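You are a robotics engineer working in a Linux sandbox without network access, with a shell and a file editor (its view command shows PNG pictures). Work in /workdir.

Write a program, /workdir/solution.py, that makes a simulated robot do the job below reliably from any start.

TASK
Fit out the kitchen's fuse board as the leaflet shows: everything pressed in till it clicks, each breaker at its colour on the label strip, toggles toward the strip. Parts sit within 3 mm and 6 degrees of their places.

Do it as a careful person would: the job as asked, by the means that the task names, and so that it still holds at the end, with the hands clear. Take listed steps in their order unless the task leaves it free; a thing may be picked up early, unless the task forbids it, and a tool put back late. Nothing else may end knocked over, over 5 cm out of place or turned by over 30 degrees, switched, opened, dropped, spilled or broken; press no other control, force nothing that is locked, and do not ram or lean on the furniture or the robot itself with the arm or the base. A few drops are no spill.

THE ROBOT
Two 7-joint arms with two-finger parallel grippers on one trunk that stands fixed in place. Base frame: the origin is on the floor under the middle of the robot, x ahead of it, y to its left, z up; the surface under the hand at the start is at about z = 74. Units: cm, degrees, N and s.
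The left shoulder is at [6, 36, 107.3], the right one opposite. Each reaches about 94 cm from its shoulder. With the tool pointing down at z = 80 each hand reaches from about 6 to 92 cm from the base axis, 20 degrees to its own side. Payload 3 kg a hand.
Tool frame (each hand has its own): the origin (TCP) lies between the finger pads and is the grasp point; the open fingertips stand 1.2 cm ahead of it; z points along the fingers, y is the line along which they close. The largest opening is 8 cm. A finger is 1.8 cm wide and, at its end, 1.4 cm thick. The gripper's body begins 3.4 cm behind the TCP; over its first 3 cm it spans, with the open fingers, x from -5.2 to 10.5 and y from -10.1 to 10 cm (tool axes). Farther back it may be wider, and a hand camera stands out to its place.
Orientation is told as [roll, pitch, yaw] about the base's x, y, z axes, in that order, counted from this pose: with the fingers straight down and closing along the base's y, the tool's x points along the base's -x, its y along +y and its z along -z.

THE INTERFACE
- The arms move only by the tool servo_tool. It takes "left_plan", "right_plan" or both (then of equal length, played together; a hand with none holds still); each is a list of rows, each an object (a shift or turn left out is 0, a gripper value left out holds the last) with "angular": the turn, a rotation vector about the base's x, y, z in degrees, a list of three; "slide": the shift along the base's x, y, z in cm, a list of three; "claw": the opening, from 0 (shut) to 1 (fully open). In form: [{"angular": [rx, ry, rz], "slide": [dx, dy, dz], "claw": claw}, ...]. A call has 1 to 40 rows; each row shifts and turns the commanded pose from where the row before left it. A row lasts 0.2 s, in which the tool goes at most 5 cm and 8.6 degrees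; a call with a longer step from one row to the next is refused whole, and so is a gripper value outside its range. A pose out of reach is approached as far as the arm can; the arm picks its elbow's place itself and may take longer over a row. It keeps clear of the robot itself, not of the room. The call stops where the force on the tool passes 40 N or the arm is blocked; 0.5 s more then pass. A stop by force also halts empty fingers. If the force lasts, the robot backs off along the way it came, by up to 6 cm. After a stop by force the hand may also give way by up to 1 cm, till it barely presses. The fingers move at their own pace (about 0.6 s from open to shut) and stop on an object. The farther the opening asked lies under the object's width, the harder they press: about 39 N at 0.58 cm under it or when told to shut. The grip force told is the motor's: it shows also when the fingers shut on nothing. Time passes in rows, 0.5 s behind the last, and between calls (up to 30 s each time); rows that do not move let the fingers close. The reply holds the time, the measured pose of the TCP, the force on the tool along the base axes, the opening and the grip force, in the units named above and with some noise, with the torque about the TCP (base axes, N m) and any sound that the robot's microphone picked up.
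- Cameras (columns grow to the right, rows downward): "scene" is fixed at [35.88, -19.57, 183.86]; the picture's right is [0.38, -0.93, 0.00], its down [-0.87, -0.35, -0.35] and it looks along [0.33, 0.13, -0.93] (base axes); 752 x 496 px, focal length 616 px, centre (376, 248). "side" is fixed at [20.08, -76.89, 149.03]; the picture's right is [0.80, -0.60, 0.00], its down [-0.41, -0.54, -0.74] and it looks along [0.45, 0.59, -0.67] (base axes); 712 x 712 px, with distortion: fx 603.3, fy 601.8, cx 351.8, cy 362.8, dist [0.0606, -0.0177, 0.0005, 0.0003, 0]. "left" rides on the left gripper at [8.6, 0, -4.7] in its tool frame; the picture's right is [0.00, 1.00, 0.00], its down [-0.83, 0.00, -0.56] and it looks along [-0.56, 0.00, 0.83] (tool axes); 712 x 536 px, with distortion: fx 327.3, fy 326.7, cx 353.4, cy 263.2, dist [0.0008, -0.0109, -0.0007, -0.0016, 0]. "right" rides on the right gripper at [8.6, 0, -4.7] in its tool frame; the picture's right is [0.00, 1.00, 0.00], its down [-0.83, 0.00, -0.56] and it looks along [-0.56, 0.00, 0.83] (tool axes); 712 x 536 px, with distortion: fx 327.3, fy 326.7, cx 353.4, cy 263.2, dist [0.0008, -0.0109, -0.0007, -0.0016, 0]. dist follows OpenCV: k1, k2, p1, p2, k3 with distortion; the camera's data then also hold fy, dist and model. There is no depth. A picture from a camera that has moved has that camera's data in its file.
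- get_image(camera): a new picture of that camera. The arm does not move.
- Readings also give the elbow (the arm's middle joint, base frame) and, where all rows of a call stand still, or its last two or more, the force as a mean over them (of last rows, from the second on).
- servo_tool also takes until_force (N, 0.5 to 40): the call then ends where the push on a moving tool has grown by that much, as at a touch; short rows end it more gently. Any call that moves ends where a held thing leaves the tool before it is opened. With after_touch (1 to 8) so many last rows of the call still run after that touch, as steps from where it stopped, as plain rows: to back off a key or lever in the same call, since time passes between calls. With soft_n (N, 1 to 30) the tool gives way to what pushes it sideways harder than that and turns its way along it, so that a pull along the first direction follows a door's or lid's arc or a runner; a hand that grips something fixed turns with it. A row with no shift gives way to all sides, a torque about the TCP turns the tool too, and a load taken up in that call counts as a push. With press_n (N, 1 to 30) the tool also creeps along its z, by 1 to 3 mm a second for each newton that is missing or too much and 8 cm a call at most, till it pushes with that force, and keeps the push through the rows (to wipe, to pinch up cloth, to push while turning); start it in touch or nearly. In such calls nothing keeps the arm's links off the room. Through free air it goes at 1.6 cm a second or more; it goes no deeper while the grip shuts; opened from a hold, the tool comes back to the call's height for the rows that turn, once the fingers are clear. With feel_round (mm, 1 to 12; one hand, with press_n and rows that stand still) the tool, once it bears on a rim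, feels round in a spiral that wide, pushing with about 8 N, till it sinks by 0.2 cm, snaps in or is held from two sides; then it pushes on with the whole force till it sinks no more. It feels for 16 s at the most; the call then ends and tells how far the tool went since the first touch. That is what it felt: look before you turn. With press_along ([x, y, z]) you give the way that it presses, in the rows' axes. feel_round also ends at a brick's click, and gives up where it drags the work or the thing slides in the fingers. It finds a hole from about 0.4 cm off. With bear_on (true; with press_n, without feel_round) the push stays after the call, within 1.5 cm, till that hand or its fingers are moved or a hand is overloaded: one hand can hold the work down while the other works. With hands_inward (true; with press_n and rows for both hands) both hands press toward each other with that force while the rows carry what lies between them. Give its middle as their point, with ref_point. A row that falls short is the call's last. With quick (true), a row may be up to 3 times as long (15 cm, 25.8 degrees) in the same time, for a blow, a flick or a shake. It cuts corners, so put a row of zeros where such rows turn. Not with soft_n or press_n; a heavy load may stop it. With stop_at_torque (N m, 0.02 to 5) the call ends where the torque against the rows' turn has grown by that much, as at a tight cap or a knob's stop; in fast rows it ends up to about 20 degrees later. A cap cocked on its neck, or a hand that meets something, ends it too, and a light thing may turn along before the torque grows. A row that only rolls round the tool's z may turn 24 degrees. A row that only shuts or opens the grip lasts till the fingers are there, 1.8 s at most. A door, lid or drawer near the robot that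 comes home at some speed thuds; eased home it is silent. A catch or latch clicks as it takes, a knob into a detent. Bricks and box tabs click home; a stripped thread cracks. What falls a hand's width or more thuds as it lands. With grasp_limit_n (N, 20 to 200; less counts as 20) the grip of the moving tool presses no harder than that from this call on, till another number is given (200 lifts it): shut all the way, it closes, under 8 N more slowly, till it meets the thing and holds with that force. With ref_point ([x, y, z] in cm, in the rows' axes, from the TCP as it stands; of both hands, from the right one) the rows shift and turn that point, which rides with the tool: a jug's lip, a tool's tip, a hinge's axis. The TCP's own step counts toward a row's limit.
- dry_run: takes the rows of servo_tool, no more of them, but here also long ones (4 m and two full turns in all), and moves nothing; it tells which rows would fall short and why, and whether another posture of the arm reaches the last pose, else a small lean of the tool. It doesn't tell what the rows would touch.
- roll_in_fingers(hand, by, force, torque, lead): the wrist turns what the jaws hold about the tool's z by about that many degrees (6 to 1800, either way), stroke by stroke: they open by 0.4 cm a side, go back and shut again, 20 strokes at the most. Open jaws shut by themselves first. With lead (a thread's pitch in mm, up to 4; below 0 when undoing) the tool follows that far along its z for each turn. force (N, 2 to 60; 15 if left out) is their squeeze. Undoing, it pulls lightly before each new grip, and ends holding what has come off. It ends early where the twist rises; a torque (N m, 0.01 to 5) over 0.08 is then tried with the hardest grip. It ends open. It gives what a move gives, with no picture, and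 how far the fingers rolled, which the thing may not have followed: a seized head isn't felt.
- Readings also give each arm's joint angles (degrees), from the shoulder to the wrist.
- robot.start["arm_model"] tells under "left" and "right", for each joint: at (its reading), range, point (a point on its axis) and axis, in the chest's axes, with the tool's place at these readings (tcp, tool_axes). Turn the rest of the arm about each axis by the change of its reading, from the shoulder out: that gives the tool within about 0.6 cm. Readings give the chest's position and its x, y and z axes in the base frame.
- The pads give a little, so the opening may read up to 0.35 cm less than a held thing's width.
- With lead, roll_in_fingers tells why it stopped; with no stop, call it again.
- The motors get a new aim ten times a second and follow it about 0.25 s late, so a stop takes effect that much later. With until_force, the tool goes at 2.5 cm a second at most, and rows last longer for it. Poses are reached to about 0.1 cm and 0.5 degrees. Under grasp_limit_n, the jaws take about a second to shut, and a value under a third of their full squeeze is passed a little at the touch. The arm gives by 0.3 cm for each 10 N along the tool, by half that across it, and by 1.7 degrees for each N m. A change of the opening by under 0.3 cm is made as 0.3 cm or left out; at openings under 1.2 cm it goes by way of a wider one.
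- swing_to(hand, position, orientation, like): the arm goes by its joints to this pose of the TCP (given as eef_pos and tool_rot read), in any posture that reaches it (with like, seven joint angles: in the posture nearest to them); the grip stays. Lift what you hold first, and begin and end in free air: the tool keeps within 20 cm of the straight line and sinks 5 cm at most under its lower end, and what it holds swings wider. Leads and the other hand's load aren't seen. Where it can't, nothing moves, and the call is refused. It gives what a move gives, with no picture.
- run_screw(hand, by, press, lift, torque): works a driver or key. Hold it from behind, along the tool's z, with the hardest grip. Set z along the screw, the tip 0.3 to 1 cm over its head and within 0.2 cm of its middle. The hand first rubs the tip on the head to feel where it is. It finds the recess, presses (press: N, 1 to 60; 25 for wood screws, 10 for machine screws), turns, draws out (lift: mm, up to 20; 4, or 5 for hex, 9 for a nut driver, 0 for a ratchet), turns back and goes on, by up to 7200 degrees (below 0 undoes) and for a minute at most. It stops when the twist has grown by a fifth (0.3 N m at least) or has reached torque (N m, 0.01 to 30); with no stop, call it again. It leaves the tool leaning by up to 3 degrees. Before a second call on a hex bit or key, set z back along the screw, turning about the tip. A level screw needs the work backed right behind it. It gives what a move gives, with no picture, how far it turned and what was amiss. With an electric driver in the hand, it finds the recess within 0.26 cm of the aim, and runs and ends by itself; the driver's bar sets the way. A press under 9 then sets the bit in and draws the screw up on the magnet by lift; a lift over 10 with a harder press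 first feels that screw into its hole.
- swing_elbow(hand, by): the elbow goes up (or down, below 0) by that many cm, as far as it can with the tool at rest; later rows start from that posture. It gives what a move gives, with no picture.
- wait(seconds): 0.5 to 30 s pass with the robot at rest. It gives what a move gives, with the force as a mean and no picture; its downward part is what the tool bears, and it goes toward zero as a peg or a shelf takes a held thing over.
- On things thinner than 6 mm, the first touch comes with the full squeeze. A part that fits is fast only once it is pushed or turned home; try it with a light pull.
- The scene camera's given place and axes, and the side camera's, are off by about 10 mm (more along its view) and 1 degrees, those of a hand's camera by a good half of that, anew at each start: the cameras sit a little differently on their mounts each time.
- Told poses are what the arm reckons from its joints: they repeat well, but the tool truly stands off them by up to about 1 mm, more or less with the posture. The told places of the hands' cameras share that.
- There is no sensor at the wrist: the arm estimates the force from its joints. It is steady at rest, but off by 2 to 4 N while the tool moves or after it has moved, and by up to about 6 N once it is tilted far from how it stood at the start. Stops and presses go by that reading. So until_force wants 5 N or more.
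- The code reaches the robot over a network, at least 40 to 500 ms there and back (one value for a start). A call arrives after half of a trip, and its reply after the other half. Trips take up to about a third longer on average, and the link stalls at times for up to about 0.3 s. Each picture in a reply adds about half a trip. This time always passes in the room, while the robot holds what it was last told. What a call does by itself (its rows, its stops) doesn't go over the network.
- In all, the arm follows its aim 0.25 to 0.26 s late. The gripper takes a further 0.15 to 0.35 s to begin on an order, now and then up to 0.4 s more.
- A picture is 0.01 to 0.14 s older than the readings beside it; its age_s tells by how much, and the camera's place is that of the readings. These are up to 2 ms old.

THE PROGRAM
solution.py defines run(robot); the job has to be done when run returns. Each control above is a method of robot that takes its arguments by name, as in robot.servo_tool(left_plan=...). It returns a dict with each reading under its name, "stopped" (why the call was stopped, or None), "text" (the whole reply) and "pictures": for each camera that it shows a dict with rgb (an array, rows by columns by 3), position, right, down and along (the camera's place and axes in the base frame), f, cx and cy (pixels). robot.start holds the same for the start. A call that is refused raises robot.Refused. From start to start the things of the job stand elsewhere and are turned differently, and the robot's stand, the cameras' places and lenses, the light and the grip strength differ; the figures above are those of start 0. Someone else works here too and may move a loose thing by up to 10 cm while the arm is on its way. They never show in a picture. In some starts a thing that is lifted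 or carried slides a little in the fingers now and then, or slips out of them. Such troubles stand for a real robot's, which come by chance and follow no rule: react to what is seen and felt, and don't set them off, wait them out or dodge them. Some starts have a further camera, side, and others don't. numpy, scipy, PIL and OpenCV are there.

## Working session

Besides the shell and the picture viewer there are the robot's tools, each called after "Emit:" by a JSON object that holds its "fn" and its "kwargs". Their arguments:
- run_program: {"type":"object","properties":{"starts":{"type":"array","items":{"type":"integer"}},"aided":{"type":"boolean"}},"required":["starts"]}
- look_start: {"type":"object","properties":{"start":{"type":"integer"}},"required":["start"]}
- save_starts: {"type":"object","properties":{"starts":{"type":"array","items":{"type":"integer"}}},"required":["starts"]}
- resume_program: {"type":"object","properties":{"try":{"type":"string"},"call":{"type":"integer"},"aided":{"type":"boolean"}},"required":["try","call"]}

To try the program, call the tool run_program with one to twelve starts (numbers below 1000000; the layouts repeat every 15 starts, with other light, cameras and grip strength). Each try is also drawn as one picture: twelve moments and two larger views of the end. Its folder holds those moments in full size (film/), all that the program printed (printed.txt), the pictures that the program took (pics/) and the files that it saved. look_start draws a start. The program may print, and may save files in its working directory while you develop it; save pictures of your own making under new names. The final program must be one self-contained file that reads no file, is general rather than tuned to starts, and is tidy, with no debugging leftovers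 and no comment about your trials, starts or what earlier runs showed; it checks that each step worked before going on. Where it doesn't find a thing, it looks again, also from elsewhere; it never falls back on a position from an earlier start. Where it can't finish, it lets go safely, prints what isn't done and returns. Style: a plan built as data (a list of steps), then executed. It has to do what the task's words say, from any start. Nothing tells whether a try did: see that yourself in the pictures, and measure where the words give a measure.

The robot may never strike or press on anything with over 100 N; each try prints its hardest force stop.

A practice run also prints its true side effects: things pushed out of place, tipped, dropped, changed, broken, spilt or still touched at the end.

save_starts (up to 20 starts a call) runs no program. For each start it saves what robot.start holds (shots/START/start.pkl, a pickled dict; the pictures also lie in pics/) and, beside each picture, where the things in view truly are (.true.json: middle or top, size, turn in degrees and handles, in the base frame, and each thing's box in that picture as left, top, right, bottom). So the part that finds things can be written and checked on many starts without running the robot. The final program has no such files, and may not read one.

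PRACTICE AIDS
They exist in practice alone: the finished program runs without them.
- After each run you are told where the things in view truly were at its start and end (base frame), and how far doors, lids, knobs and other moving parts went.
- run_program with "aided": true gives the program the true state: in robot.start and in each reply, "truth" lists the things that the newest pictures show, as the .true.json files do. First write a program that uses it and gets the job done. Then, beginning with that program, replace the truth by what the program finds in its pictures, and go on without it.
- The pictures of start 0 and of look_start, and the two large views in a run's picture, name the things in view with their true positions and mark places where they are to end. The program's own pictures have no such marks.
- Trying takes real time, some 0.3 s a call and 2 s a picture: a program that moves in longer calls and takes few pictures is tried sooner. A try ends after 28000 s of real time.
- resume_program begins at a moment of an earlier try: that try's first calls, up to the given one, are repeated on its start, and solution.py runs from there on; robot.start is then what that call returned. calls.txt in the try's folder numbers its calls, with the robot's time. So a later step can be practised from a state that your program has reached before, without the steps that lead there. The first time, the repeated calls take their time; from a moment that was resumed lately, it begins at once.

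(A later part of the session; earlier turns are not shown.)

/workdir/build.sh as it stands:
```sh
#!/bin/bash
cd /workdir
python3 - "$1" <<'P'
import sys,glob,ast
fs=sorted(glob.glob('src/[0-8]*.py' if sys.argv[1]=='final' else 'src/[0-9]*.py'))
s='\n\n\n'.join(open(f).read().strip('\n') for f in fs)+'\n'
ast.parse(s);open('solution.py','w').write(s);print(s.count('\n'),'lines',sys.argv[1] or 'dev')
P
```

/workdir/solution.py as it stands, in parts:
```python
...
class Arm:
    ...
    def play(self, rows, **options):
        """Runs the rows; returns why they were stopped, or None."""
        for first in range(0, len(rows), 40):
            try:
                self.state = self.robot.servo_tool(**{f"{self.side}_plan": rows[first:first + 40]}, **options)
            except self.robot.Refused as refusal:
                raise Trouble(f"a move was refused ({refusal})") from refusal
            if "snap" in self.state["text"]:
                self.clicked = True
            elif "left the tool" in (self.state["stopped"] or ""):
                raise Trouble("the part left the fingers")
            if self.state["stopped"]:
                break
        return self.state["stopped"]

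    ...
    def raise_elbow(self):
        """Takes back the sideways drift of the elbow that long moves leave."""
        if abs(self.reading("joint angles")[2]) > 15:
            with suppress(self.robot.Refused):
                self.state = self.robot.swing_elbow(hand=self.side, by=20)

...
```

Emit:
{"fn": "run_program", "kwargs": {"starts": [1204,106,107,108,109,110], "aided": true}}

```text
start 1204: the program ran to its end; ended at 1273 s after 667 calls; force stops 0; side effects: none; picture: runs/034_start1204/film.png
truly, at the start (base frame, cm): cable grommet middle [77.5, 28.3, 74.8], turned -97.0 degrees; cable grommet middle [72.8, -62.0, 74.8], turned -92.0 degrees; cable grommet middle [91.8, -56.7, 74.8], turned -118.0 degrees; green earth bar middle [88.4, -40.0, 75.2], turned -72.0 degrees; blue neutral bar middle [82.3, 8.8, 75.2], turned -76.0 degrees; blue neutral bar middle [85.1, 22.7, 75.2], turned -65.0 degrees; red main switch middle [74.3, 7.4, 77.6], turned -85.0 degrees; black trip switch middle [63.9, 6.5, 77.6], turned -114.0 degrees; purple breaker middle [59.4, -46.2, 77.6], turned -77.0 degrees; blue breaker middle [60.6, 17.9, 77.6], turned -86.0 degrees; orange breaker middle [76.0, -48.0, 77.6], turned -112.0 degrees; green breaker middle [71.1, 20.9, 77.6], turned -87.0 degrees; white blank middle [59.7, 27.2, 77.3], turned -76.0 degrees; black trip switch middle [75.6, -37.8, 77.6], turned -82.0 degrees; purple breaker middle [63.2, 13.1, 77.6], turned -94.0 degrees; purple breaker middle [59.0, -53.5, 77.6], turned -95.0 degrees
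truly, at the end (base frame, cm): cable grommet middle [83.2, -17.0, 75.7], turned -39.0 degrees; cable grommet middle [83.2, -7.0, 75.7], turned -127.0 degrees; cable grommet middle [83.2, -27.0, 75.7], turned 173.0 degrees; green earth bar middle [78.6, -7.0, 76.8], turned -90.0 degrees; blue neutral bar middle [78.6, -27.0, 76.8], turned -90.0 degrees; blue neutral bar middle [78.6, -17.0, 76.8], turned -90.0 degrees; red main switch middle [71.5, -4.4, 79.4], turned -90.0 degrees; black trip switch middle [71.5, -8.0, 79.4], turned -90.0 degrees; purple breaker middle [71.5, -23.3, 79.4], turned -90.0 degrees; blue breaker middle [71.5, -12.5, 79.4], turned -90.0 degrees; orange breaker middle [71.5, -14.3, 79.4], turned -90.0 degrees; green breaker middle [71.5, -28.7, 79.4], turned -90.0 degrees; white blank middle [71.5, -30.5, 79.1], turned -89.0 degrees; black trip switch middle [71.5, -20.6, 79.4], turned -90.0 degrees; purple breaker middle [71.5, -25.1, 79.4], turned -90.0 degrees; purple breaker middle [71.5, -10.7, 79.4], turned -90.0 degrees
middle rib: the fingers did not close on the blue bar as they should; looking again.
All parts clicked home.
real 1089 s, 667 calls, 435 MB

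start 106: the program ran to its end; ended at 1639 s after 805 calls; force stops 0; side effects: none; picture: runs/034_start106/film.png
truly, at the start (base frame, cm): cable grommet middle [81.8, 25.2, 74.8], turned -105.0 degrees; cable grommet middle [72.0, -64.5, 74.8], turned -126.0 degrees; cable grommet middle [89.7, -56.6, 74.8], turned -74.0 degrees; green earth bar middle [88.7, -43.0, 75.2], turned -73.0 degrees; blue neutral bar middle [79.3, 8.6, 75.2], turned -98.0 degrees; blue neutral bar middle [84.1, 18.2, 75.2], turned -62.0 degrees; red main switch middle [71.5, 2.3, 77.6], turned -90.0 degrees; black trip switch middle [64.0, 8.3, 77.6], turned -85.0 degrees; purple breaker middle [63.9, -44.8, 77.6], turned -85.0 degrees; blue breaker middle [63.9, 18.3, 77.6], turned -67.0 degrees; orange breaker middle [74.6, -47.4, 77.6], turned -85.0 degrees; green breaker middle [74.4, 18.1, 77.6], turned -116.0 degrees; white blank middle [70.2, 31.9, 77.3], turned -80.0 degrees; black trip switch middle [76.9, -41.7, 77.6], turned -107.0 degrees; purple breaker middle [63.0, 13.0, 77.6], turned -90.0 degrees; purple breaker middle [64.6, -53.3, 77.6], turned -88.0 degrees
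truly, at the end (base frame, cm): cable grommet middle [83.2, -27.0, 75.7], turned -27.0 degrees; cable grommet middle [83.2, -7.0, 75.7], turned -124.0 degrees; cable grommet middle [83.2, -17.0, 75.7], turned -58.0 degrees; green earth bar middle [78.6, -7.0, 76.8], turned -90.0 degrees; blue neutral bar middle [78.6, -27.0, 76.8], turned -90.0 degrees; blue neutral bar middle [78.6, -17.0, 76.8], turned -90.0 degrees; red main switch middle [71.5, -4.4, 79.4], turned -90.0 degrees; black trip switch middle [71.5, -20.6, 79.4], turned -90.0 degrees; purple breaker middle [71.5, -10.7, 79.4], turned -90.0 degrees; blue breaker middle [71.5, -12.5, 79.4], turned -90.0 degrees; orange breaker middle [71.5, -14.3, 79.4], turned -90.0 degrees; green breaker middle [71.5, -28.7, 79.4], turned -90.0 degrees; white blank middle [71.5, -17.9, 79.1], turned -90.0 degrees; black trip switch middle [71.5, -8.0, 79.4], turned -90.0 degrees; purple breaker middle [71.5, -25.1, 79.4], turned -90.0 degrees; purple breaker middle [71.5, -23.3, 79.4], turned -90.0 degrees
label 5 of the strip: the part left the fingers; looking again.
label 5 of the strip: the part left the fingers; looking again.
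label 13 of the strip: the part left the fingers; looking again.
All parts clicked home.
real 1463 s, 805 calls, 489 MB

start 107: the program ran to its end; ended at 1135 s after 633 calls; force stops 0; side effects: none; picture: runs/034_start107/film.png
truly, at the start (base frame, cm): cable grommet middle [80.3, 27.6, 74.8], turned -96.0 degrees; cable grommet middle [60.3, -57.8, 74.8], turned -119.0 degrees; cable grommet middle [84.0, -40.5, 74.8], turned -52.0 degrees; green earth bar middle [90.7, -39.8, 75.2], turned -114.0 degrees; blue neutral bar middle [81.6, 14.1, 75.2], turned -94.0 degrees; blue neutral bar middle [93.7, 22.2, 75.2], turned -54.0 degrees; red main switch middle [73.6, 4.6, 77.6], turned -87.0 degrees; black trip switch middle [60.8, 6.5, 77.6], turned -77.0 degrees; purple breaker middle [64.4, -49.3, 77.6], turned -91.0 degrees; blue breaker middle [60.3, 18.2, 77.6], turned -91.0 degrees; orange breaker middle [71.1, -45.3, 77.6], turned -95.0 degrees; green breaker middle [79.0, 21.4, 77.6], turned -92.0 degrees; white blank middle [63.8, 25.4, 77.3], turned -92.0 degrees; black trip switch middle [73.4, -38.2, 77.6], turned -86.0 degrees; purple breaker middle [62.6, 12.2, 77.6], turned -81.0 degrees; purple breaker middle [60.2, -52.8, 77.6], turned -90.0 degrees
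truly, at the end (base frame, cm): cable grommet middle [83.2, -27.0, 75.7], turned -19.0 degrees; cable grommet middle [83.2, -7.0, 75.7], turned 179.0 degrees; cable grommet middle [83.2, -17.0, 75.7], turned -15.0 degrees; green earth bar middle [78.6, -7.0, 76.8], turned -90.0 degrees; blue neutral bar middle [78.6, -17.0, 76.8], turned -90.0 degrees; blue neutral bar middle [78.6, -27.0, 76.8], turned -90.0 degrees; red main switch middle [71.5, -4.4, 79.4], turned -90.0 degrees; black trip switch middle [71.5, -8.0, 79.4], turned -90.0 degrees; purple breaker middle [71.5, -10.7, 79.4], turned -90.0 degrees; blue breaker middle [71.5, -12.5, 79.4], turned -90.0 degrees; orange breaker middle [71.5, -14.3, 79.4], turned -90.0 degrees; green breaker middle [71.5, -28.7, 79.4], turned -90.0 degrees; white blank middle [71.5, -30.5, 79.1], turned -90.0 degrees; black trip switch middle [71.5, -20.6, 79.4], turned -90.0 degrees; purple breaker middle [71.5, -25.1, 79.4], turned -90.0 degrees; purple breaker middle [71.5, -23.3, 79.4], turned -90.0 degrees
All parts clicked home.
real 1014 s, 633 calls, 435 MB

start 108: the program ran to its end; ended at 1620 s after 800 calls; force stops 0; side effects: none; picture: runs/034_start108/film.png
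truly, at the start (base frame, cm): cable grommet middle [78.5, 26.9, 74.8], turned -72.0 degrees; cable grommet middle [71.6, -59.1, 74.8], turned -77.0 degrees; cable grommet middle [79.9, -57.1, 74.8], turned -101.0 degrees; green earth bar middle [85.1, -40.6, 75.2], turned -78.0 degrees; blue neutral bar middle [88.9, 12.3, 75.2], turned -97.0 degrees; blue neutral bar middle [87.3, 22.0, 75.2], turned -71.0 degrees; red main switch middle [78.7, 3.6, 77.6], turned -101.0 degrees; black trip switch middle [61.3, 5.8, 77.6], turned -75.0 degrees; purple breaker middle [62.5, -45.7, 77.6], turned -86.0 degrees; blue breaker middle [63.0, 20.9, 77.6], turned -83.0 degrees; orange breaker middle [74.6, -35.4, 77.6], turned -89.0 degrees; green breaker middle [78.4, 18.9, 77.6], turned -70.0 degrees; white blank middle [65.9, 27.6, 77.3], turned -120.0 degrees; black trip switch middle [75.1, -41.9, 77.6], turned -102.0 degrees; purple breaker middle [61.5, 15.9, 77.6], turned -88.0 degrees; purple breaker middle [59.9, -52.7, 77.6], turned -108.0 degrees
truly, at the end (base frame, cm): cable grommet middle [83.2, -27.0, 75.7], turned -54.0 degrees; cable grommet middle [83.2, -7.0, 75.7], turned 57.0 degrees; cable grommet middle [83.2, -17.0, 75.7], turned 178.0 degrees; green earth bar middle [78.6, -7.0, 76.8], turned -90.0 degrees; blue neutral bar middle [78.6, -27.0, 76.8], turned -90.0 degrees; blue neutral bar middle [78.6, -17.0, 76.8], turned -90.0 degrees; red main switch middle [71.5, -4.4, 79.4], turned -90.0 degrees; black trip switch middle [71.5, -8.0, 79.4], turned -90.0 degrees; purple breaker middle [71.5, -23.3, 79.4], turned -90.0 degrees; blue breaker middle [71.5, -12.5, 79.4], turned -90.0 degrees; orange breaker middle [71.5, -14.3, 79.4],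 turned -90.0 degrees; green breaker middle [71.5, -28.7, 79.4], turned -90.0 degrees; white blank middle [71.5, -30.5, 79.1], turned -90.0 degrees; black trip switch middle [71.5, -20.6, 79.4], turned -90.0 degrees; purple breaker middle [71.5, -25.1, 79.4], turned -90.0 degrees; purple breaker middle [71.5, -10.7, 79.4], turned -90.0 degrees
middle rib: the blue bar is not where it was seen; looking again.
label 10 of the strip: the part left the fingers; looking again.
label 12 of the strip: the part left the fingers; looking again.
All parts clicked home.
real 1371 s, 800 calls, 438 MB

start 109: the program ran to its end; ended at 1429 s after 754 calls; force stops 0; side effects: none; picture: runs/034_start109/film.png
truly, at the start (base frame, cm): cable grommet middle [77.5, 28.3, 74.8], turned -97.0 degrees; cable grommet middle [72.8, -62.0, 74.8], turned -92.0 degrees; cable grommet middle [91.8, -56.7, 74.8], turned -118.0 degrees; green earth bar middle [88.4, -40.0, 75.2], turned -72.0 degrees; blue neutral bar middle [82.3, 8.8, 75.2], turned -76.0 degrees; blue neutral bar middle [85.1, 22.7, 75.2], turned -65.0 degrees; red main switch middle [74.3, 7.4, 77.6], turned -85.0 degrees; black trip switch middle [63.9, 6.5, 77.6], turned -114.0 degrees; purple breaker middle [59.4, -46.2, 77.6], turned -77.0 degrees; blue breaker middle [60.6, 17.9, 77.6], turned -86.0 degrees; orange breaker middle [76.0, -48.0, 77.6], turned -112.0 degrees; green breaker middle [71.1, 20.9, 77.6], turned -87.0 degrees; white blank middle [59.7, 27.2, 77.3], turned -76.0 degrees; black trip switch middle [75.6, -37.8, 77.6], turned -82.0 degrees; purple breaker middle [63.2, 13.1, 77.6], turned -94.0 degrees; purple breaker middle [59.0, -53.5, 77.6], turned -95.0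 degrees
truly, at the end (base frame, cm): cable grommet middle [83.2, -17.0, 75.7], turned -47.0 degrees; cable grommet middle [83.2, -7.0, 75.7], turned 175.0 degrees; cable grommet middle [83.2, -27.0, 75.7], turned 172.0 degrees; green earth bar middle [78.6, -7.0, 76.8], turned -90.0 degrees; blue neutral bar middle [78.6, -27.0, 76.8], turned -90.0 degrees; blue neutral bar middle [78.6, -17.0, 76.8], turned -90.0 degrees; red main switch middle [71.5, -4.4, 79.4], turned -90.0 degrees; black trip switch middle [71.5, -8.0, 79.4], turned -90.0 degrees; purple breaker middle [71.5, -23.3, 79.4], turned -90.0 degrees; blue breaker middle [71.5, -12.5, 79.4], turned -90.0 degrees; orange breaker middle [71.5, -14.3, 79.4], turned -90.0 degrees; green breaker middle [71.5, -28.7, 79.4], turned -90.0 degrees; white blank middle [71.5, -17.9, 79.1], turned -90.0 degrees; black trip switch middle [71.5, -20.6, 79.4], turned -90.0 degrees; purple breaker middle [71.5, -25.1, 79.4], turned -90.0 degrees; purple breaker middle [71.5, -10.7, 79.4], turned -90.0 degrees
left hole: the fingers did not close on the grommet as they should; looking again.
label 7 of the strip: the part left the fingers; looking again.
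All parts clicked home.
real 1243 s, 754 calls, 435 MB

start 110: the program ran to its end; ended at 1192 s after 627 calls; force stops 0; side effects: none; picture: runs/034_start110/film.png
truly, at the start (base frame, cm): cable grommet middle [74.5, 25.5, 74.8], turned -90.0 degrees; cable grommet middle [65.1, -58.3, 74.8], turned -86.0 degrees; cable grommet middle [93.1, -47.9, 74.8], turned -96.0 degrees; green earth bar middle [89.1, -33.1, 75.2], turned -77.0 degrees; blue neutral bar middle [91.0, 11.3, 75.2], turned -70.0 degrees; blue neutral bar middle [83.9, 21.3, 75.2], turned -69.0 degrees; red main switch middle [77.3, 4.8, 77.6], turned -83.0 degrees; black trip switch middle [63.1, 4.2, 77.6], turned -65.0 degrees; purple breaker middle [61.6, -47.6, 77.6], turned -80.0 degrees; blue breaker middle [61.1, 17.0, 77.6], turned -86.0 degrees; orange breaker middle [74.0, -44.7, 77.6], turned -94.0 degrees; green breaker middle [72.1, 21.4, 77.6], turned -89.0 degrees; white blank middle [73.6, 31.2, 77.3], turned -117.0 degrees; black trip switch middle [73.2, -39.0, 77.6], turned -110.0 degrees; purple breaker middle [64.7, 12.0, 77.6], turned -107.0 degrees; purple breaker middle [62.8, -52.8, 77.6], turned -74.0 degrees
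truly, at the end (base frame, cm): cable grommet middle [83.2, -17.0, 75.7], turned -168.0 degrees; cable grommet middle [83.2, -7.0, 75.7], turned -147.0 degrees; cable grommet middle [83.2, -27.0, 75.7], turned -173.0 degrees; green earth bar middle [78.6, -7.0, 76.8], turned -90.0 degrees; blue neutral bar middle [78.6, -27.0, 76.8], turned -90.0 degrees; blue neutral bar middle [78.6, -17.0, 76.8], turned -90.0 degrees; red main switch middle [71.5, -4.4, 79.4], turned -90.0 degrees; black trip switch middle [71.5, -20.6, 79.4], turned -90.0 degrees; purple breaker middle [71.5, -10.7, 79.4], turned -90.0 degrees; blue breaker middle [71.5, -12.5, 79.4], turned -90.0 degrees; orange breaker middle [71.5, -14.3, 79.4], turned -90.0 degrees; green breaker middle [71.5, -28.7, 79.4], turned -90.0 degrees; white blank middle [71.5, -30.5, 79.1], turned -90.0 degrees; black trip switch middle [71.5, -8.0, 79.4], turned -90.0 degrees; purple breaker middle [71.5, -25.1, 79.4], turned -90.0 degrees; purple breaker middle [71.5, -23.3, 79.4], turned -90.0 degrees
All parts clicked home.
real 1029 s, 627 calls, 435 MB
```

```bash
cd /workdir; for s in 1204 109 108 106; do echo == $s; grep -B9 -E "^  !(take|reach|press_home|set_down)" runs/034_start$s/log.txt | grep -E "^MOVE|place|hold|!|left the tool|op [0-9.]+ [3-9][0-9]\." | cut -c1-215; done
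```

```text
== 1204
MOVE c202 for blue bar middle rib: right blue bar [59.51 -8.96 75.25] w7.0/8.0 tilt0 head-0 st52.3 -> SEAT tilt0 head0 st67.0 cost 0.2 t5.2
  place [0.03 0.05 0.  ]/[ 0.  -0.  -0.5] share 0.93 True
  !take: the fingers did not close on the blue bar as they should
== 109
MOVE c52 for grommet left hole: right grommet [ 72.9  -61.94  74.82] w3.0/4.6 tilt20 head32 st60.5 -> SEAT tilt20 head0 st68.9 cost 2.2 t3.6
  place [-0.02  0.02  0.  ]/[-0.   0.   0.2] share 1.00 True
    c60 r n3  [72.91, -61.86, 76.3] [0.0, -19.9, 31.9] F [0.2, -0.4, 0.3] op 0.0 33.3 t 145.4 
  !take: the fingers did not close on the grommet as they should
  place [-0.01 -0.   -0.  ]/[ 0.  -0.   0.1] share 0.77 True
    c481 r n3  [73.29, -53.12, 79.98] [0.2, -0.1, 89.4] F [-0.6, -1.6, -1.4] op 4.49 43.4 t 925.0 
    c483 r n15  [73.25, -53.13, 90.15] [-0.3, 0.0, 89.5] F [-1.3, 0.3, -1.0] op 4.21 0.0 t 927.4 ['stopped in row 4 (right hand): the held thing left the tool; the commanded pose is now the']
  !press_home: the part left the fingers
== 108
MOVE c184 for blue bar middle rib: right blue bar [ 59.   -12.02  75.25] w7.0/8.0 tilt0 head0 st50.6 -> SEAT tilt0 head0 st66.9 cost 0.2 t4.9
  place [0. 0. 0.]/[0. 0. 0.] share 0.08 False
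  !reach: the blue bar is not where it was seen
  place [-0.02  0.06 -0.  ]/[0.  0.  0.2] share 0.87 True
    c505 r n3  [61.52, 15.62, 79.96] [0.2, 0.0, 91.7] F [0.7, 0.7, 0.4] op 4.49 44.0 t 1008.1 
    c507 r n18  [61.54, 15.51, 90.52] [0.0, -0.1, 91.7] F [-0.5, 0.8, -0.9] op 4.21 0.0 t 1011.0 ['stopped in row 4 (right hand): the held thing left the tool; the commanded pose is now the']
  !press_home: the part left the fingers
  place [ 0.06  0.14 -0.  ]/[-0.   0.   0.7] share 0.86 True
    c650 r n3  [64.98, 11.79, 80.06] [-0.3, 0.1, 60.6] F [-1.8, 0.8, 0.1] op 4.49 44.2 t 1301.5 
    c652 r n17  [66.98, -0.58, 91.01] [-0.1, 0.1, 69.3] F [0.2, 2.6, -0.4] op 4.21 0.0 t 1305.3 ['heard: thud', 'stopped in row 8 (right hand): the held thing left the tool; the commanded pose is now the']
  !press_home: the part left the fingers
== 106
  place [-0.04  0.01 -0.  ]/[-0.   0.  -0.1] share 0.86 True
    c330 r n3  [74.59, -47.69, 80.04] [0.1, 0.1, 95.4] F [-1.2, 1.3, 0.4] op 4.51 37.6 t 639.0 
    c332 r n15  [74.6, -47.66, 90.01] [-0.3, 0.2, 95.4] F [-2.5, 2.1, -0.4] op 4.23 0.1 t 641.5 ['stopped in row 4 (right hand): the held thing left the tool; the commanded pose is now the']
  !press_home: the part left the fingers
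  place [ 0.01 -0.02 -0.  ]/[-0.  0.  0.] share 0.85 True
    c387 r n3  [74.85, -47.74, 80.0] [0.0, 0.0, -85.3] F [-2.7, 1.2, 0.8] op 4.51 37.9 t 772.7 
    c389 r n15  [74.67, -45.79, 91.06] [0.2, -0.1, -85.3] F [-1.6, 0.9, 0.6] op 4.2 0.0 t 775.6 ['stopped in row 5 (right hand): the held thing left the tool; the commanded pose is now the']
  !press_home: the part left the fingers
    c724 r n3  [74.11, -57.06, 75.67] [0.3, 44.7, 90.4] F [-3.3, 0.1, 1.6] op 4.42 37.6 t 1452.0 
  hold [0.04 0.11 0.01]/[ 1.4 -0.1 -0. ] share 0.94 of 2
    c729 r n2  [73.58, -59.2, 84.0] [0.2, -46.2, -60.3] F [-3.3, 1.7, 0.9] op 4.09 0.1 t 1462.2 ['stopped in row 2 (right hand): the held thing left the tool; the commanded pose is now the']
  !set_down: the part left the fingers
```

```bash
cd /workdir; cat dev/lib.py; ls runs/034_start110/film runs/032_start1201/film; ls runs/032_start1201/pics | tail -4
```

```text
import glob,pickle,time,json,sys,os
for f in sorted(glob.glob('/workdir/src/[1-8]*.py')): exec(compile(open(f).read(),f,'exec'))
def toolpose(o,h):
    T=frame(o[h+'_eef_pos']);T[:3,:3]=Rotation.from_euler('xyz',o[h+'_tool_rot'],degrees=True).as_matrix()@np.diag([-1.,1,-1]);return T
def lv(f,cam):
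    d=pickle.load(open(f,'rb'))
    own=NOTHING if cam=='scene' else hand_at(toolpose(d['o'],cam),d['o'][cam+'_opening'])[:6].grown(0.2)
    v=View(cam,d['pic'],own);v.o=d['o'];v.name=os.path.basename(f)[:-4];return v
def rundir(s): return sorted(glob.glob('/workdir/runs/01[01]_start%d'%s))[-1]
def survey(s):
    r=rundir(s)
    return lv(r+'/s0.pkl','scene'),[lv(r+'/r%d.pkl'%i,'right') for i in range(7)],[lv(r+'/l%d.pkl'%i,'left') for i in range(7)]
def draw(v,things,blockers=NOTHING,sc=1,col=(0,255,0)):
    im=cv2.resize(np.ascontiguousarray(v.rgb[:,:,::-1]),None,fx=sc,fy=sc,interpolation=cv2.INTER_CUBIC)
    for shape,pose in things:
        P=apply(pose,shape.outline[:,0]);k=(((shape.outline[:,2:]@pose[:3,:3].T)*(v.eye-P)[:,None]).sum(2)>=0).all(1)
        k&=v.sees(P,blockers+shape.core.at(pose))
        for q in v.project(P[k]): cv2.circle(im,tuple(int(round(a)) for a in ((q+.5)*sc-.5)),0 if sc<2 else 1,col,-1)
    return im if v.camera=='scene' else np.ascontiguousarray(im[::-1,::-1])
def sheet(ims,cols,out='/workdir/v/a.png'):
    H=max(i.shape[0] for i in ims);W=max(i.shape[1] for i in ims)
    ims=[cv2.copyMakeBorder(i,0,H-i.shape[0],0,W-i.shape[1],0) for i in ims]
    while len(ims)%cols: ims.append(ims[0]*0)
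    cv2.imwrite(out,np.vstack([np.hstack(ims[k:k+cols]) for k in range(0,len(ims),cols)]))
np.set_printoptions(precision=3,suppress=True,linewidth=200)
NAMES={'cable grommet':'grommet','green earth bar':'green bar','blue neutral bar':'blue bar','red main switch':'red module','black trip switch':'black module','white blank':'white module'}
def kind_of(n): return NAMES.get(n) or (n.split()[0]+' module' if n.endswith('breaker') else None)
def truth(s):
    T=json.load(open('/workdir/shots/%d/pics/000_scene.true.json'%(s%15)))['things']
    A=[t for v in pickle.load(open(rundir(s)+'/truth.pk','rb')).values() if v for t in v]+T
    out=[]
    for t in A:
        k=kind_of(t['name'])
        if k and not any(np.hypot(*(p[:2,3]-t['centre'][:2]))<.5 for _,p in out): out.append((k,flat(*t['centre'][:2],t['yaw']+90)))
    return out
def calsurvey(s):
    S,R,L=survey(s);B,err=pickle.load(open('/workdir/dev/cal.pk','rb'))[s]
    for v in R+L: v.correct(err[v.camera])
    return S,R,L,B
def load_run(r):
    r=glob.glob('/workdir/runs/%s*'%r)[0];return r,pickle.load(open(r+'/rec.pk','rb'))
def rv(r,d):
    if isinstance(r,tuple): r=r[0]
    fs=sorted((f for f in glob.glob(r+'/pics/*.png') if '/000_' not in f),key=lambda f:int(os.path.basename(f).split('_')[0]))
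    cs=[int(l.split()[0]) for l in open(r+'/calls.txt') if 'get_image' in l];f=fs[cs.index(d['call'])]
    v=View(d['camera'],dict(d['pic'],rgb=cv2.imread(f)[:,:,::-1].copy()),Solids(**d['own']));v.pose=d['pose']@frame(np.array((0,-.56,.83))*.06*(os.path.basename(r)<'016'));v.call=d['call'];v.own.mid=v.own.mid+(os.path.basename(r)<'016')*.3*v.own.axes[:,:,1]*FINGER_SIDES[:len(v.own),None];v.truth=d['truth'];return v
def crop(v,things,pt,half=110,sc=3,cols=((0,255,0),(0,0,255),(255,0,255)),blockers=NOTHING,txt=''):
    u,w=v.project(pt).round().astype(int);x0,y0=max(0,min(u-half,712-2*half)),max(0,min(w-half,536-2*half))
    im=cv2.resize(np.ascontiguousarray(v.rgb[y0:y0+2*half,x0:x0+2*half,::-1]),None,fx=sc,fy=sc,interpolation=cv2.INTER_CUBIC)
    im=(255*(im/255.)**.7).astype(np.uint8)
    for (shape,pose),col in zip(things,cols):
        P=apply(pose,shape.outline[:,0]);k=(((shape.outline[:,2:]@pose[:3,:3].T)*(v.eye-P)[:,None]).sum(2)>=0).all(1)
        k&=v.sees(P,blockers+shape.core.at(pose))
        for q in v.project(P[k]): cv2.circle(im,tuple(int(round(a)) for a in ((q-(x0,y0)+.5)*sc-.5)),1,col,-1)
    im=np.ascontiguousarray(im[::-1,::-1]);cv2.putText(im,'%d %s'%(getattr(v,'call',0),txt),(4,18),0,.6,(0,255,255),2);return im
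def tour_of(run,n=14):
    r=glob.glob('/workdir/runs/%s*'%run)[0]
    fs=sorted((f for f in glob.glob(r+'/pics/*.png') if '/000_' not in f and ('left' in f or 'right' in f)),key=lambda f:int(os.path.basename(f).split('_')[0]))[:n]
    out=[]
    for f in fs:
        j=json.load(open(f[:-3]+'json'));j['rgb']=cv2.imread(f)[:,:,::-1].copy()
        v=View('left' if 'left' in f else 'right',j)
        cam=frame(CAMERA_IN_TOOL);cam[:3,:3]=Rotation.from_matrix(np.array([(0,1,0),(-.83,0,-.56),(-.56,0,.83)]).T).as_matrix()
        v.own=hand_at(v.told@np.linalg.inv(cam),8.6)[:6].grown(.2);out.append(v)
    return out
runs/032_start1201/film:
00_0s.png
01_32s.png
02_76s.png
03_146s.png
04_208s.png
05_296s.png
06_416s.png
07_571s.png
08_788s.png
09_922s.png
10_1085s.png
11_1276s.png

runs/034_start110/film:
00_0s.png
01_34s.png
02_72s.png
03_137s.png
04_207s.png
05_293s.png
06_366s.png
07_514s.png
08_708s.png
09_876s.png
10_1028s.png
11_1192s.png
679_right.json
679_right.png
682_right.json
682_right.png
```

```bash
cd /workdir; ./build.sh final; cp -r src src_035; cp solution.py dev/final_035.py; grep -n -E "open\(\"|open\('|pickle|truth|import " solution.py; python3 -m pyflakes solution.py 2>&1 | head; md5sum solution.py
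```

```text
1866 lines final
6:import itertools
7:from contextlib import suppress
8:from dataclasses import dataclass, replace
10:import cv2
11:import numpy as np
12:from scipy import ndimage
13:from scipy.spatial.transform import Rotation
python3.13: No module named pyflakes
01ba6f4c514cd56754106c9958c76543  solution.py
```

Emit:
{"fn": "run_program", "kwargs": {"starts": [1206,1207,1208,1209,1210,1211]}}

```text
start 1206: the program ran to its end; ended at 2292 s after 1032 calls; force stops 0; side effects: none; picture: runs/035_start1206/film.png
truly, at the start (base frame, cm): cable grommet middle [86.2, 26.2, 74.8], turned -91.0 degrees; cable grommet middle [60.0, -62.7, 74.8], turned -118.0 degrees; cable grommet middle [92.5, -46.9, 74.8], turned -94.0 degrees; green earth bar middle [87.2, -42.2, 75.2], turned -99.0 degrees; blue neutral bar middle [78.0, 11.8, 75.2], turned -114.0 degrees; blue neutral bar middle [91.0, 17.8, 75.2], turned -100.0 degrees; red main switch middle [78.6, 2.6, 77.6], turned -98.0 degrees; black trip switch middle [60.2, 6.2, 77.6], turned -92.0 degrees; purple breaker middle [64.2, -46.4, 77.6], turned -94.0 degrees; blue breaker middle [59.3, 20.1, 77.6], turned -89.0 degrees; orange breaker middle [74.4, -47.1, 77.6], turned -106.0 degrees; green breaker middle [77.1, 18.9, 77.6], turned -82.0 degrees; white blank middle [64.8, 26.2, 77.3], turned -98.0 degrees; black trip switch middle [78.7, -40.3, 77.6], turned -70.0 degrees; purple breaker middle [59.1, 15.4, 77.6], turned -97.0 degrees; purple breaker middle [64.1, -55.3, 77.6], turned -90.0 degrees
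truly, at the end (base frame, cm): cable grommet middle [83.2, -7.0, 75.7], turned 84.0 degrees; cable grommet middle [83.2, -27.0, 75.7], turned 133.0 degrees; cable grommet middle [83.2, -17.0, 75.7], turned -169.0 degrees; green earth bar middle [78.6, -7.0, 76.8], turned -90.0 degrees; blue neutral bar middle [78.6, -17.0, 76.8], turned -90.0 degrees; blue neutral bar middle [78.6, -27.0, 76.8], turned -90.0 degrees; red main switch middle [71.5, -4.4, 79.4], turned -90.0 degrees; black trip switch middle [71.5, -8.0, 79.4], turned -90.0 degrees; purple breaker middle [71.5, -10.7, 79.4], turned -90.0 degrees; blue breaker middle [71.5, -12.5, 79.4], turned -90.0 degrees; orange breaker middle [71.5, -26.9, 79.4], turned -90.0 degrees; green breaker middle [71.5, -28.7, 79.4], turned -90.0 degrees; white blank middle [71.5, -30.5, 79.1], turned -90.0 degrees; black trip switch middle [71.5, -20.6, 79.4], turned -90.0 degrees; purple breaker middle [71.5, -23.3, 79.4], turned -90.0 degrees; purple breaker middle [71.5, -25.1, 79.4], turned -90.0 degrees
left hole: the part left the fingers; looking again.
right hole: the grommet is not where it was left; looking again.
right hole: the grommet is not where it was seen; looking again.
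label 5 of the strip: the part left the fingers; looking again.
label 11 of the strip: the part left the fingers; looking again.
All parts clicked home.

start 1207: the program ran to its end; ended at 1385 s after 634 calls; force stops 0; side effects: none; picture: runs/035_start1207/film.png
truly, at the start (base frame, cm): cable grommet middle [82.2, 29.5, 74.8], turned -94.0 degrees; cable grommet middle [65.3, -63.9, 74.8], turned -126.0 degrees; cable grommet middle [89.3, -56.7, 74.8], turned -85.0 degrees; green earth bar middle [86.0, -47.2, 75.2], turned -69.0 degrees; blue neutral bar middle [87.0, 8.9, 75.2], turned -60.0 degrees; blue neutral bar middle [86.7, 24.2, 75.2], turned -95.0 degrees; red main switch middle [75.7, 6.5, 77.6], turned -70.0 degrees; black trip switch middle [59.8, 6.2, 77.6], turned -102.0 degrees; purple breaker middle [59.1, -48.1, 77.6], turned -96.0 degrees; blue breaker middle [64.6, 19.5, 77.6], turned -66.0 degrees; orange breaker middle [71.3, -46.7, 77.6], turned -81.0 degrees; green breaker middle [79.1, 20.7, 77.6], turned -94.0 degrees; white blank middle [62.6, 26.9, 77.3], turned -83.0 degrees; black trip switch middle [76.8, -41.4, 77.6], turned -88.0 degrees; purple breaker middle [59.2, 11.6, 77.6], turned -94.0 degrees; purple breaker middle [64.2, -53.8, 77.6], turned -93.0 degrees
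truly, at the end (base frame, cm): cable grommet middle [83.2, -27.0, 75.7], turned -141.0 degrees; cable grommet middle [83.2, -7.0, 75.7], turned -160.0 degrees; cable grommet middle [83.2, -17.0, 75.7], turned -69.0 degrees; green earth bar middle [78.6, -7.0, 76.8], turned -90.0 degrees; blue neutral bar middle [78.6, -27.0, 76.8], turned -90.0 degrees; blue neutral bar middle [78.6, -17.0, 76.8], turned -90.0 degrees; red main switch middle [71.5, -4.4, 79.4], turned -90.0 degrees; black trip switch middle [71.5, -8.0, 79.4], turned -90.0 degrees; purple breaker middle [71.5, -23.3, 79.4], turned -90.0 degrees; blue breaker middle [71.5, -12.5, 79.4], turned -90.0 degrees; orange breaker middle [71.5, -14.3, 79.4], turned -90.0 degrees; green breaker middle [71.5, -28.7, 79.4], turned -90.0 degrees; white blank middle [71.5, -30.5, 79.1], turned -90.0 degrees; black trip switch middle [71.5, -20.6, 79.4], turned -90.0 degrees; purple breaker middle [71.5, -10.7, 79.4], turned -90.0 degrees; purple breaker middle [71.5, -25.1, 79.4], turned -90.0 degrees
right rib: the part left the fingers; looking again.
All parts clicked home.

start 1208: the program ran to its end; ended at 1182 s after 611 calls; force stops 0; side effects: none; picture: runs/035_start1208/film.png
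truly, at the start (base frame, cm): cable grommet middle [72.7, 29.7, 74.8], turned -82.0 degrees; cable grommet middle [60.3, -59.3, 74.8], turned -51.0 degrees; cable grommet middle [93.6, -43.2, 74.8], turned -85.0 degrees; green earth bar middle [86.3, -46.9, 75.2], turned -73.0 degrees; blue neutral bar middle [82.0, 6.7, 75.2], turned -77.0 degrees; blue neutral bar middle [83.4, 23.6, 75.2], turned -115.0 degrees; red main switch middle [74.8, 3.1, 77.6], turned -86.0 degrees; black trip switch middle [60.2, 1.7, 77.6], turned -101.0 degrees; purple breaker middle [62.6, -49.7, 77.6], turned -89.0 degrees; blue breaker middle [63.8, 19.8, 77.6], turned -94.0 degrees; orange breaker middle [76.5, -48.5, 77.6], turned -72.0 degrees; green breaker middle [69.8, 8.3, 77.6], turned -98.0 degrees; white blank middle [65.4, 26.6, 77.3], turned -70.0 degrees; black trip switch middle [73.6, -41.4, 77.6], turned -101.0 degrees; purple breaker middle [61.7, 15.7, 77.6], turned -98.0 degrees; purple breaker middle [72.0, -60.0, 77.6], turned -62.0 degrees
truly, at the end (base frame, cm): cable grommet middle [83.2, -17.0, 75.7], turned 87.0 degrees; cable grommet middle [83.2, -7.0, 75.7], turned -103.0 degrees; cable grommet middle [83.2, -27.0, 75.7], turned -160.0 degrees; green earth bar middle [78.6, -7.0, 76.8], turned -90.0 degrees; blue neutral bar middle [78.6, -27.0, 76.8], turned -90.0 degrees; blue neutral bar middle [78.6, -17.0, 76.8], turned -90.0 degrees; red main switch middle [71.5, -4.4, 79.4], turned -90.0 degrees; black trip switch middle [71.5, -20.6, 79.4], turned -90.0 degrees; purple breaker middle [71.5, -10.7, 79.4], turned -90.0 degrees; blue breaker middle [71.5, -12.5, 79.4], turned -90.0 degrees; orange breaker middle [71.5, -14.3, 79.4],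 turned -90.0 degrees; green breaker middle [71.5, -28.7, 79.4], turned -90.0 degrees; white blank middle [71.5, -30.5, 79.1], turned -90.0 degrees; black trip switch middle [71.5, -8.0, 79.4], turned -90.0 degrees; purple breaker middle [71.5, -23.3, 79.4], turned -90.0 degrees; purple breaker middle [71.5, -25.1, 79.4], turned -90.0 degrees
All parts clicked home.

start 1209: the program ran to its end; ended at 1242 s after 642 calls; force stops 1, the hardest at 45 N; side effects: none; picture: runs/035_start1209/film.png
truly, at the start (base frame, cm): cable grommet middle [70.4, 12.0, 74.8], turned -87.0 degrees; cable grommet middle [68.3, -59.8, 74.8], turned -73.0 degrees; cable grommet middle [81.5, -55.5, 74.8], turned -62.0 degrees; green earth bar middle [93.1, -43.8, 75.2], turned -93.0 degrees; blue neutral bar middle [85.9, 5.6, 75.2], turned -64.0 degrees; blue neutral bar middle [92.5, 20.5, 75.2], turned -74.0 degrees; red main switch middle [72.6, 4.4, 77.6], turned -112.0 degrees; black trip switch middle [61.7, 2.1, 77.6], turned -90.0 degrees; purple breaker middle [61.0, -46.0, 77.6], turned -91.0 degrees; blue breaker middle [62.9, 19.3, 77.6], turned -117.0 degrees; orange breaker middle [61.4, -35.3, 77.6], turned -117.0 degrees; green breaker middle [73.2, 17.8, 77.6], turned -74.0 degrees; white blank middle [62.8, 29.0, 77.3], turned -63.0 degrees; black trip switch middle [78.0, -42.0, 77.6], turned -101.0 degrees; purple breaker middle [59.0, 11.9, 77.6], turned -85.0 degrees; purple breaker middle [62.3, -54.1, 77.6], turned -71.0 degrees
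truly, at the end (base frame, cm): cable grommet middle [83.2, -27.0, 75.7], turned -86.0 degrees; cable grommet middle [83.2, -7.0, 75.7], turned -152.0 degrees; cable grommet middle [83.2, -17.0, 75.7], turned -8.0 degrees; green earth bar middle [78.6, -7.0, 76.8], turned -90.0 degrees; blue neutral bar middle [78.6, -17.0, 76.8], turned -90.0 degrees; blue neutral bar middle [78.6, -27.0, 76.8], turned -90.0 degrees; red main switch middle [71.5, -4.4, 79.4], turned -90.0 degrees; black trip switch middle [71.5, -20.6, 79.4], turned -90.0 degrees; purple breaker middle [71.5, -23.3, 79.4], turned -90.0 degrees; blue breaker middle [71.5, -12.5, 79.4], turned -90.0 degrees; orange breaker middle [71.5, -14.3, 79.4], turned -90.0 degrees; green breaker middle [71.5, -28.7, 79.4], turned -90.0 degrees; white blank middle [71.5, -30.5, 79.1], turned -90.0 degrees; black trip switch middle [71.5, -8.0, 79.4], turned -90.0 degrees; purple breaker middle [71.5, -10.7, 79.4], turned -90.0 degrees; purple breaker middle [71.5, -25.1, 79.4], turned -90.0 degrees
All parts clicked home.

start 1210: the program ran to its end; ended at 1448 s after 713 calls; force stops 0; side effects: none; picture: runs/035_start1210/film.png
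truly, at the start (base frame, cm): cable grommet middle [75.5, 29.5, 74.8], turned -52.0 degrees; cable grommet middle [67.5, -65.6, 74.8], turned -78.0 degrees; cable grommet middle [74.4, -46.9, 74.8], turned -97.0 degrees; green earth bar middle [84.3, -37.7, 75.2], turned -117.0 degrees; blue neutral bar middle [72.2, 9.9, 75.2], turned -94.0 degrees; blue neutral bar middle [85.8, 23.3, 75.2], turned -112.0 degrees; red main switch middle [76.0, 2.2, 77.6], turned -91.0 degrees; black trip switch middle [59.1, 5.9, 77.6], turned -89.0 degrees; purple breaker middle [63.0, -48.9, 77.6], turned -110.0 degrees; blue breaker middle [64.4, 18.1, 77.6], turned -83.0 degrees; orange breaker middle [82.4, -50.1, 77.6], turned -90.0 degrees; green breaker middle [74.6, 17.1, 77.6], turned -98.0 degrees; white blank middle [63.2, 24.4, 77.3], turned -98.0 degrees; black trip switch middle [73.4, -40.6, 77.6], turned -80.0 degrees; purple breaker middle [61.3, 12.4, 77.6], turned -108.0 degrees; purple breaker middle [62.9, -54.5, 77.6], turned -89.0 degrees
truly, at the end (base frame, cm): cable grommet middle [83.2, -17.0, 75.7], turned 21.0 degrees; cable grommet middle [83.2, -7.0, 75.7], turned -124.0 degrees; cable grommet middle [83.2, -27.0, 75.7], turned -38.0 degrees; green earth bar middle [78.6, -7.0, 76.8], turned -90.0 degrees; blue neutral bar middle [78.6, -27.0, 76.8], turned -90.0 degrees; blue neutral bar middle [78.6, -17.0, 76.8], turned -90.0 degrees; red main switch middle [71.5, -4.4, 79.4], turned -90.0 degrees; black trip switch middle [71.5, -8.0, 79.4], turned -90.0 degrees; purple breaker middle [71.5, -10.7, 79.4], turned -90.0 degrees; blue breaker middle [71.5, -12.5, 79.4], turned -90.0 degrees; orange breaker middle [71.5, -14.3, 79.4],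 turned -90.0 degrees; green breaker middle [71.5, -28.7, 79.4], turned -90.0 degrees; white blank middle [71.5, -30.5, 79.1], turned -90.0 degrees; black trip switch middle [71.5, -20.6, 79.4], turned -90.0 degrees; purple breaker middle [71.5, -25.1, 79.4], turned -90.0 degrees; purple breaker middle [71.5, -23.3, 79.4], turned -89.0 degrees
middle hole: the part left the fingers; looking again.
All parts clicked home.

start 1211: the program ran to its end; ended at 2422 s after 1064 calls; force stops 0; side effects: fuses way6 on the floor; picture: runs/035_start1211/film.png
truly, at the start (base frame, cm): cable grommet middle [76.8, 25.8, 74.8], turned -105.0 degrees; cable grommet middle [67.7, -64.0, 74.8], turned -82.0 degrees; cable grommet middle [87.4, -45.6, 74.8], turned -77.0 degrees; green earth bar middle [83.2, -42.8, 75.2], turned -88.0 degrees; blue neutral bar middle [85.9, 6.2, 75.2], turned -96.0 degrees; blue neutral bar middle [83.9, 22.2, 75.2], turned -109.0 degrees; red main switch middle [78.8, 5.9, 77.6], turned -75.0 degrees; black trip switch middle [62.0, 3.9, 77.6], turned -92.0 degrees; purple breaker middle [62.4, -47.8, 77.6], turned -71.0 degrees; blue breaker middle [59.1, 20.7, 77.6], turned -83.0 degrees; orange breaker middle [74.8, -47.4, 77.6], turned -88.0 degrees; green breaker middle [74.4, 20.6, 77.6], turned -84.0 degrees; white blank middle [65.2, 29.9, 77.3], turned -95.0 degrees; black trip switch middle [75.7, -39.6, 77.6], turned -92.0 degrees; purple breaker middle [60.1, 15.4, 77.6], turned -80.0 degrees; purple breaker middle [63.4, -53.4, 77.6], turned -101.0 degrees
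truly, at the end (base frame, cm): cable grommet middle [83.2, -27.0, 75.7], turned -79.0 degrees; cable grommet middle [83.2, -7.0, 75.7], turned -124.0 degrees; cable grommet middle [83.2, -17.0, 75.7], turned -57.0 degrees; green earth bar middle [78.6, -7.0, 76.8], turned -90.0 degrees; blue neutral bar middle [78.6, -27.0, 76.8], turned -90.0 degrees; blue neutral bar middle [78.6, -17.0, 76.8], turned -90.0 degrees; red main switch middle [71.5, -4.4, 79.4], turned -90.0 degrees; black trip switch middle [71.5, -8.0, 79.4], turned -90.0 degrees; purple breaker middle [71.5, -23.3, 79.4], turned -90.0 degrees; blue breaker middle [71.5, -12.5, 79.4], turned -90.0 degrees; orange breaker middle [71.5, -14.3, 79.4], turned -90.0 degrees; green breaker middle [107.8, -27.6, 3.7], turned -108.0 degrees; white blank middle [65.2, 29.9, 77.3], turned -95.0 degrees; black trip switch middle [71.5, -20.6, 79.4], turned -89.0 degrees; purple breaker middle [71.5, -10.7, 79.4], turned -90.0 degrees; purple breaker middle [71.5, -25.1, 79.4], turned -90.0 degrees
label 3 of the strip: the part left the fingers; looking again.
label 9 of the strip: the part left the fingers; looking again.
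label 12 of the strip: the part left the fingers; looking again.
label 12 of the strip: no green module was found; looking again.
label 12 of the strip: no green module was found; looking again.
label 12 of the strip: no green module was found; looking again.
Stopped: no green module was found. Not fitted: green module at label 12 of the strip; white module at label 13 of the strip.
```

```bash
cd /workdir; md5sum solution.py; ls runs | tail -8; ls runs/035_start1211 runs/035_start1211/film; sed 's/servo_tool/sv/;s/get_image/IMG/;s/swing_elbow/elb/' runs/035_start1211/calls.txt | sed -n 700,830p | paste - - - - - - - -
```

```text
01ba6f4c514cd56754106c9958c76543  solution.py
034_start110
034_start1204
035_start1206
035_start1207
035_start1208
035_start1209
035_start1210
035_start1211
runs/035_start1211:
calls.txt
film
film.png
pics
printed.txt
solution.py

runs/035_start1211/film:
00_0s.png
01_46s.png
02_124s.png
03_222s.png
04_357s.png
05_557s.png
06_815s.png
07_1007s.png
08_1253s.png
09_1642s.png
10_2036s.png
11_2422s.png
700 1406.3 s IMG	701 1409.9 s sv	702 1411.1 s elb	703 1411.3 s IMG	704 1413.0 s sv	705 1419.2 s sv	706 1423.5 s sv	707 1423.7 s IMG
708 1427.4 s sv	709 1427.6 s IMG	710 1431.4 s sv	711 1431.6 s IMG	712 1434.1 s sv	713 1434.3 s IMG	714 1437.6 s sv	715 1437.8 s IMG
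716 1441.5 s sv	717 1442.6 s elb	718 1442.8 s IMG	719 1446.4 s sv	720 1447.3 s elb	721 1447.5 s IMG	722 1475.2 s sv	723 1482.0 s sv
724 1483.2 s elb	725 1483.3 s IMG	726 1487.1 s sv	727 1487.3 s IMG	728 1491.2 s sv	729 1492.5 s elb	730 1492.7 s IMG	731 1496.4 s sv
732 1496.6 s IMG	733 1505.7 s sv	734 1513.1 s sv	735 1513.3 s IMG	736 1517.0 s sv	737 1517.2 s IMG	738 1520.9 s sv	739 1521.9 s elb
740 1522.0 s IMG	741 1524.9 s sv	742 1525.1 s IMG	743 1528.4 s sv	744 1528.6 s IMG	745 1532.4 s sv	746 1533.3 s elb	747 1533.5 s IMG
748 1537.0 s sv	749 1538.2 s elb	750 1538.3 s IMG	751 1539.7 s sv	752 1546.5 s sv	753 1551.3 s sv	754 1551.5 s IMG	755 1555.3 s sv
756 1555.4 s IMG	757 1559.2 s sv	758 1559.3 s IMG	759 1561.8 s sv	760 1562.0 s IMG	761 1565.3 s sv	762 1565.4 s IMG	763 1569.2 s sv
764 1570.1 s elb	765 1570.3 s IMG	766 1573.9 s sv	767 1575.0 s elb	768 1575.2 s IMG	769 1610.4 s sv	770 1617.3 s sv	771 1618.6 s elb
772 1618.8 s IMG	773 1622.5 s sv	774 1622.7 s IMG	775 1626.4 s sv	776 1626.6 s IMG	777 1630.3 s sv	778 1631.9 s elb	779 1632.0 s IMG
780 1642.1 s sv	781 1648.6 s sv	782 1648.8 s IMG	783 1652.6 s sv	784 1652.8 s IMG	785 1656.5 s sv	786 1657.5 s elb	787 1657.6 s IMG
788 1660.4 s sv	789 1660.6 s IMG	790 1663.9 s sv	791 1664.1 s IMG	792 1667.8 s sv	793 1668.8 s elb	794 1668.9 s IMG	795 1672.5 s sv
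796 1673.8 s elb	797 1674.0 s IMG	798 1675.3 s sv	799 1681.4 s sv	800 1685.6 s sv	801 1685.8 s IMG	802 1689.6 s sv	803 1689.8 s IMG
804 1693.5 s sv	805 1693.7 s IMG	806 1696.4 s sv	807 1696.5 s IMG	808 1699.9 s sv	809 1700.0 s IMG	810 1703.7 s sv	811 1704.7 s elb
812 1704.8 s IMG	813 1708.4 s sv	814 1709.6 s elb	815 1709.8 s IMG	816 1737.3 s sv	817 1743.9 s sv	818 1744.1 s IMG	819 1747.8 s sv
820 1748.0 s IMG	821 1751.8 s sv	822 1753.0 s elb	823 1753.1 s IMG	824 1756.9 s sv	825 1758.0 s elb	826 1758.3 s IMG	827 1767.6 s sv
828 1775.3 s sv	829 1775.4 s IMG	830 1779.2 s sv					
```

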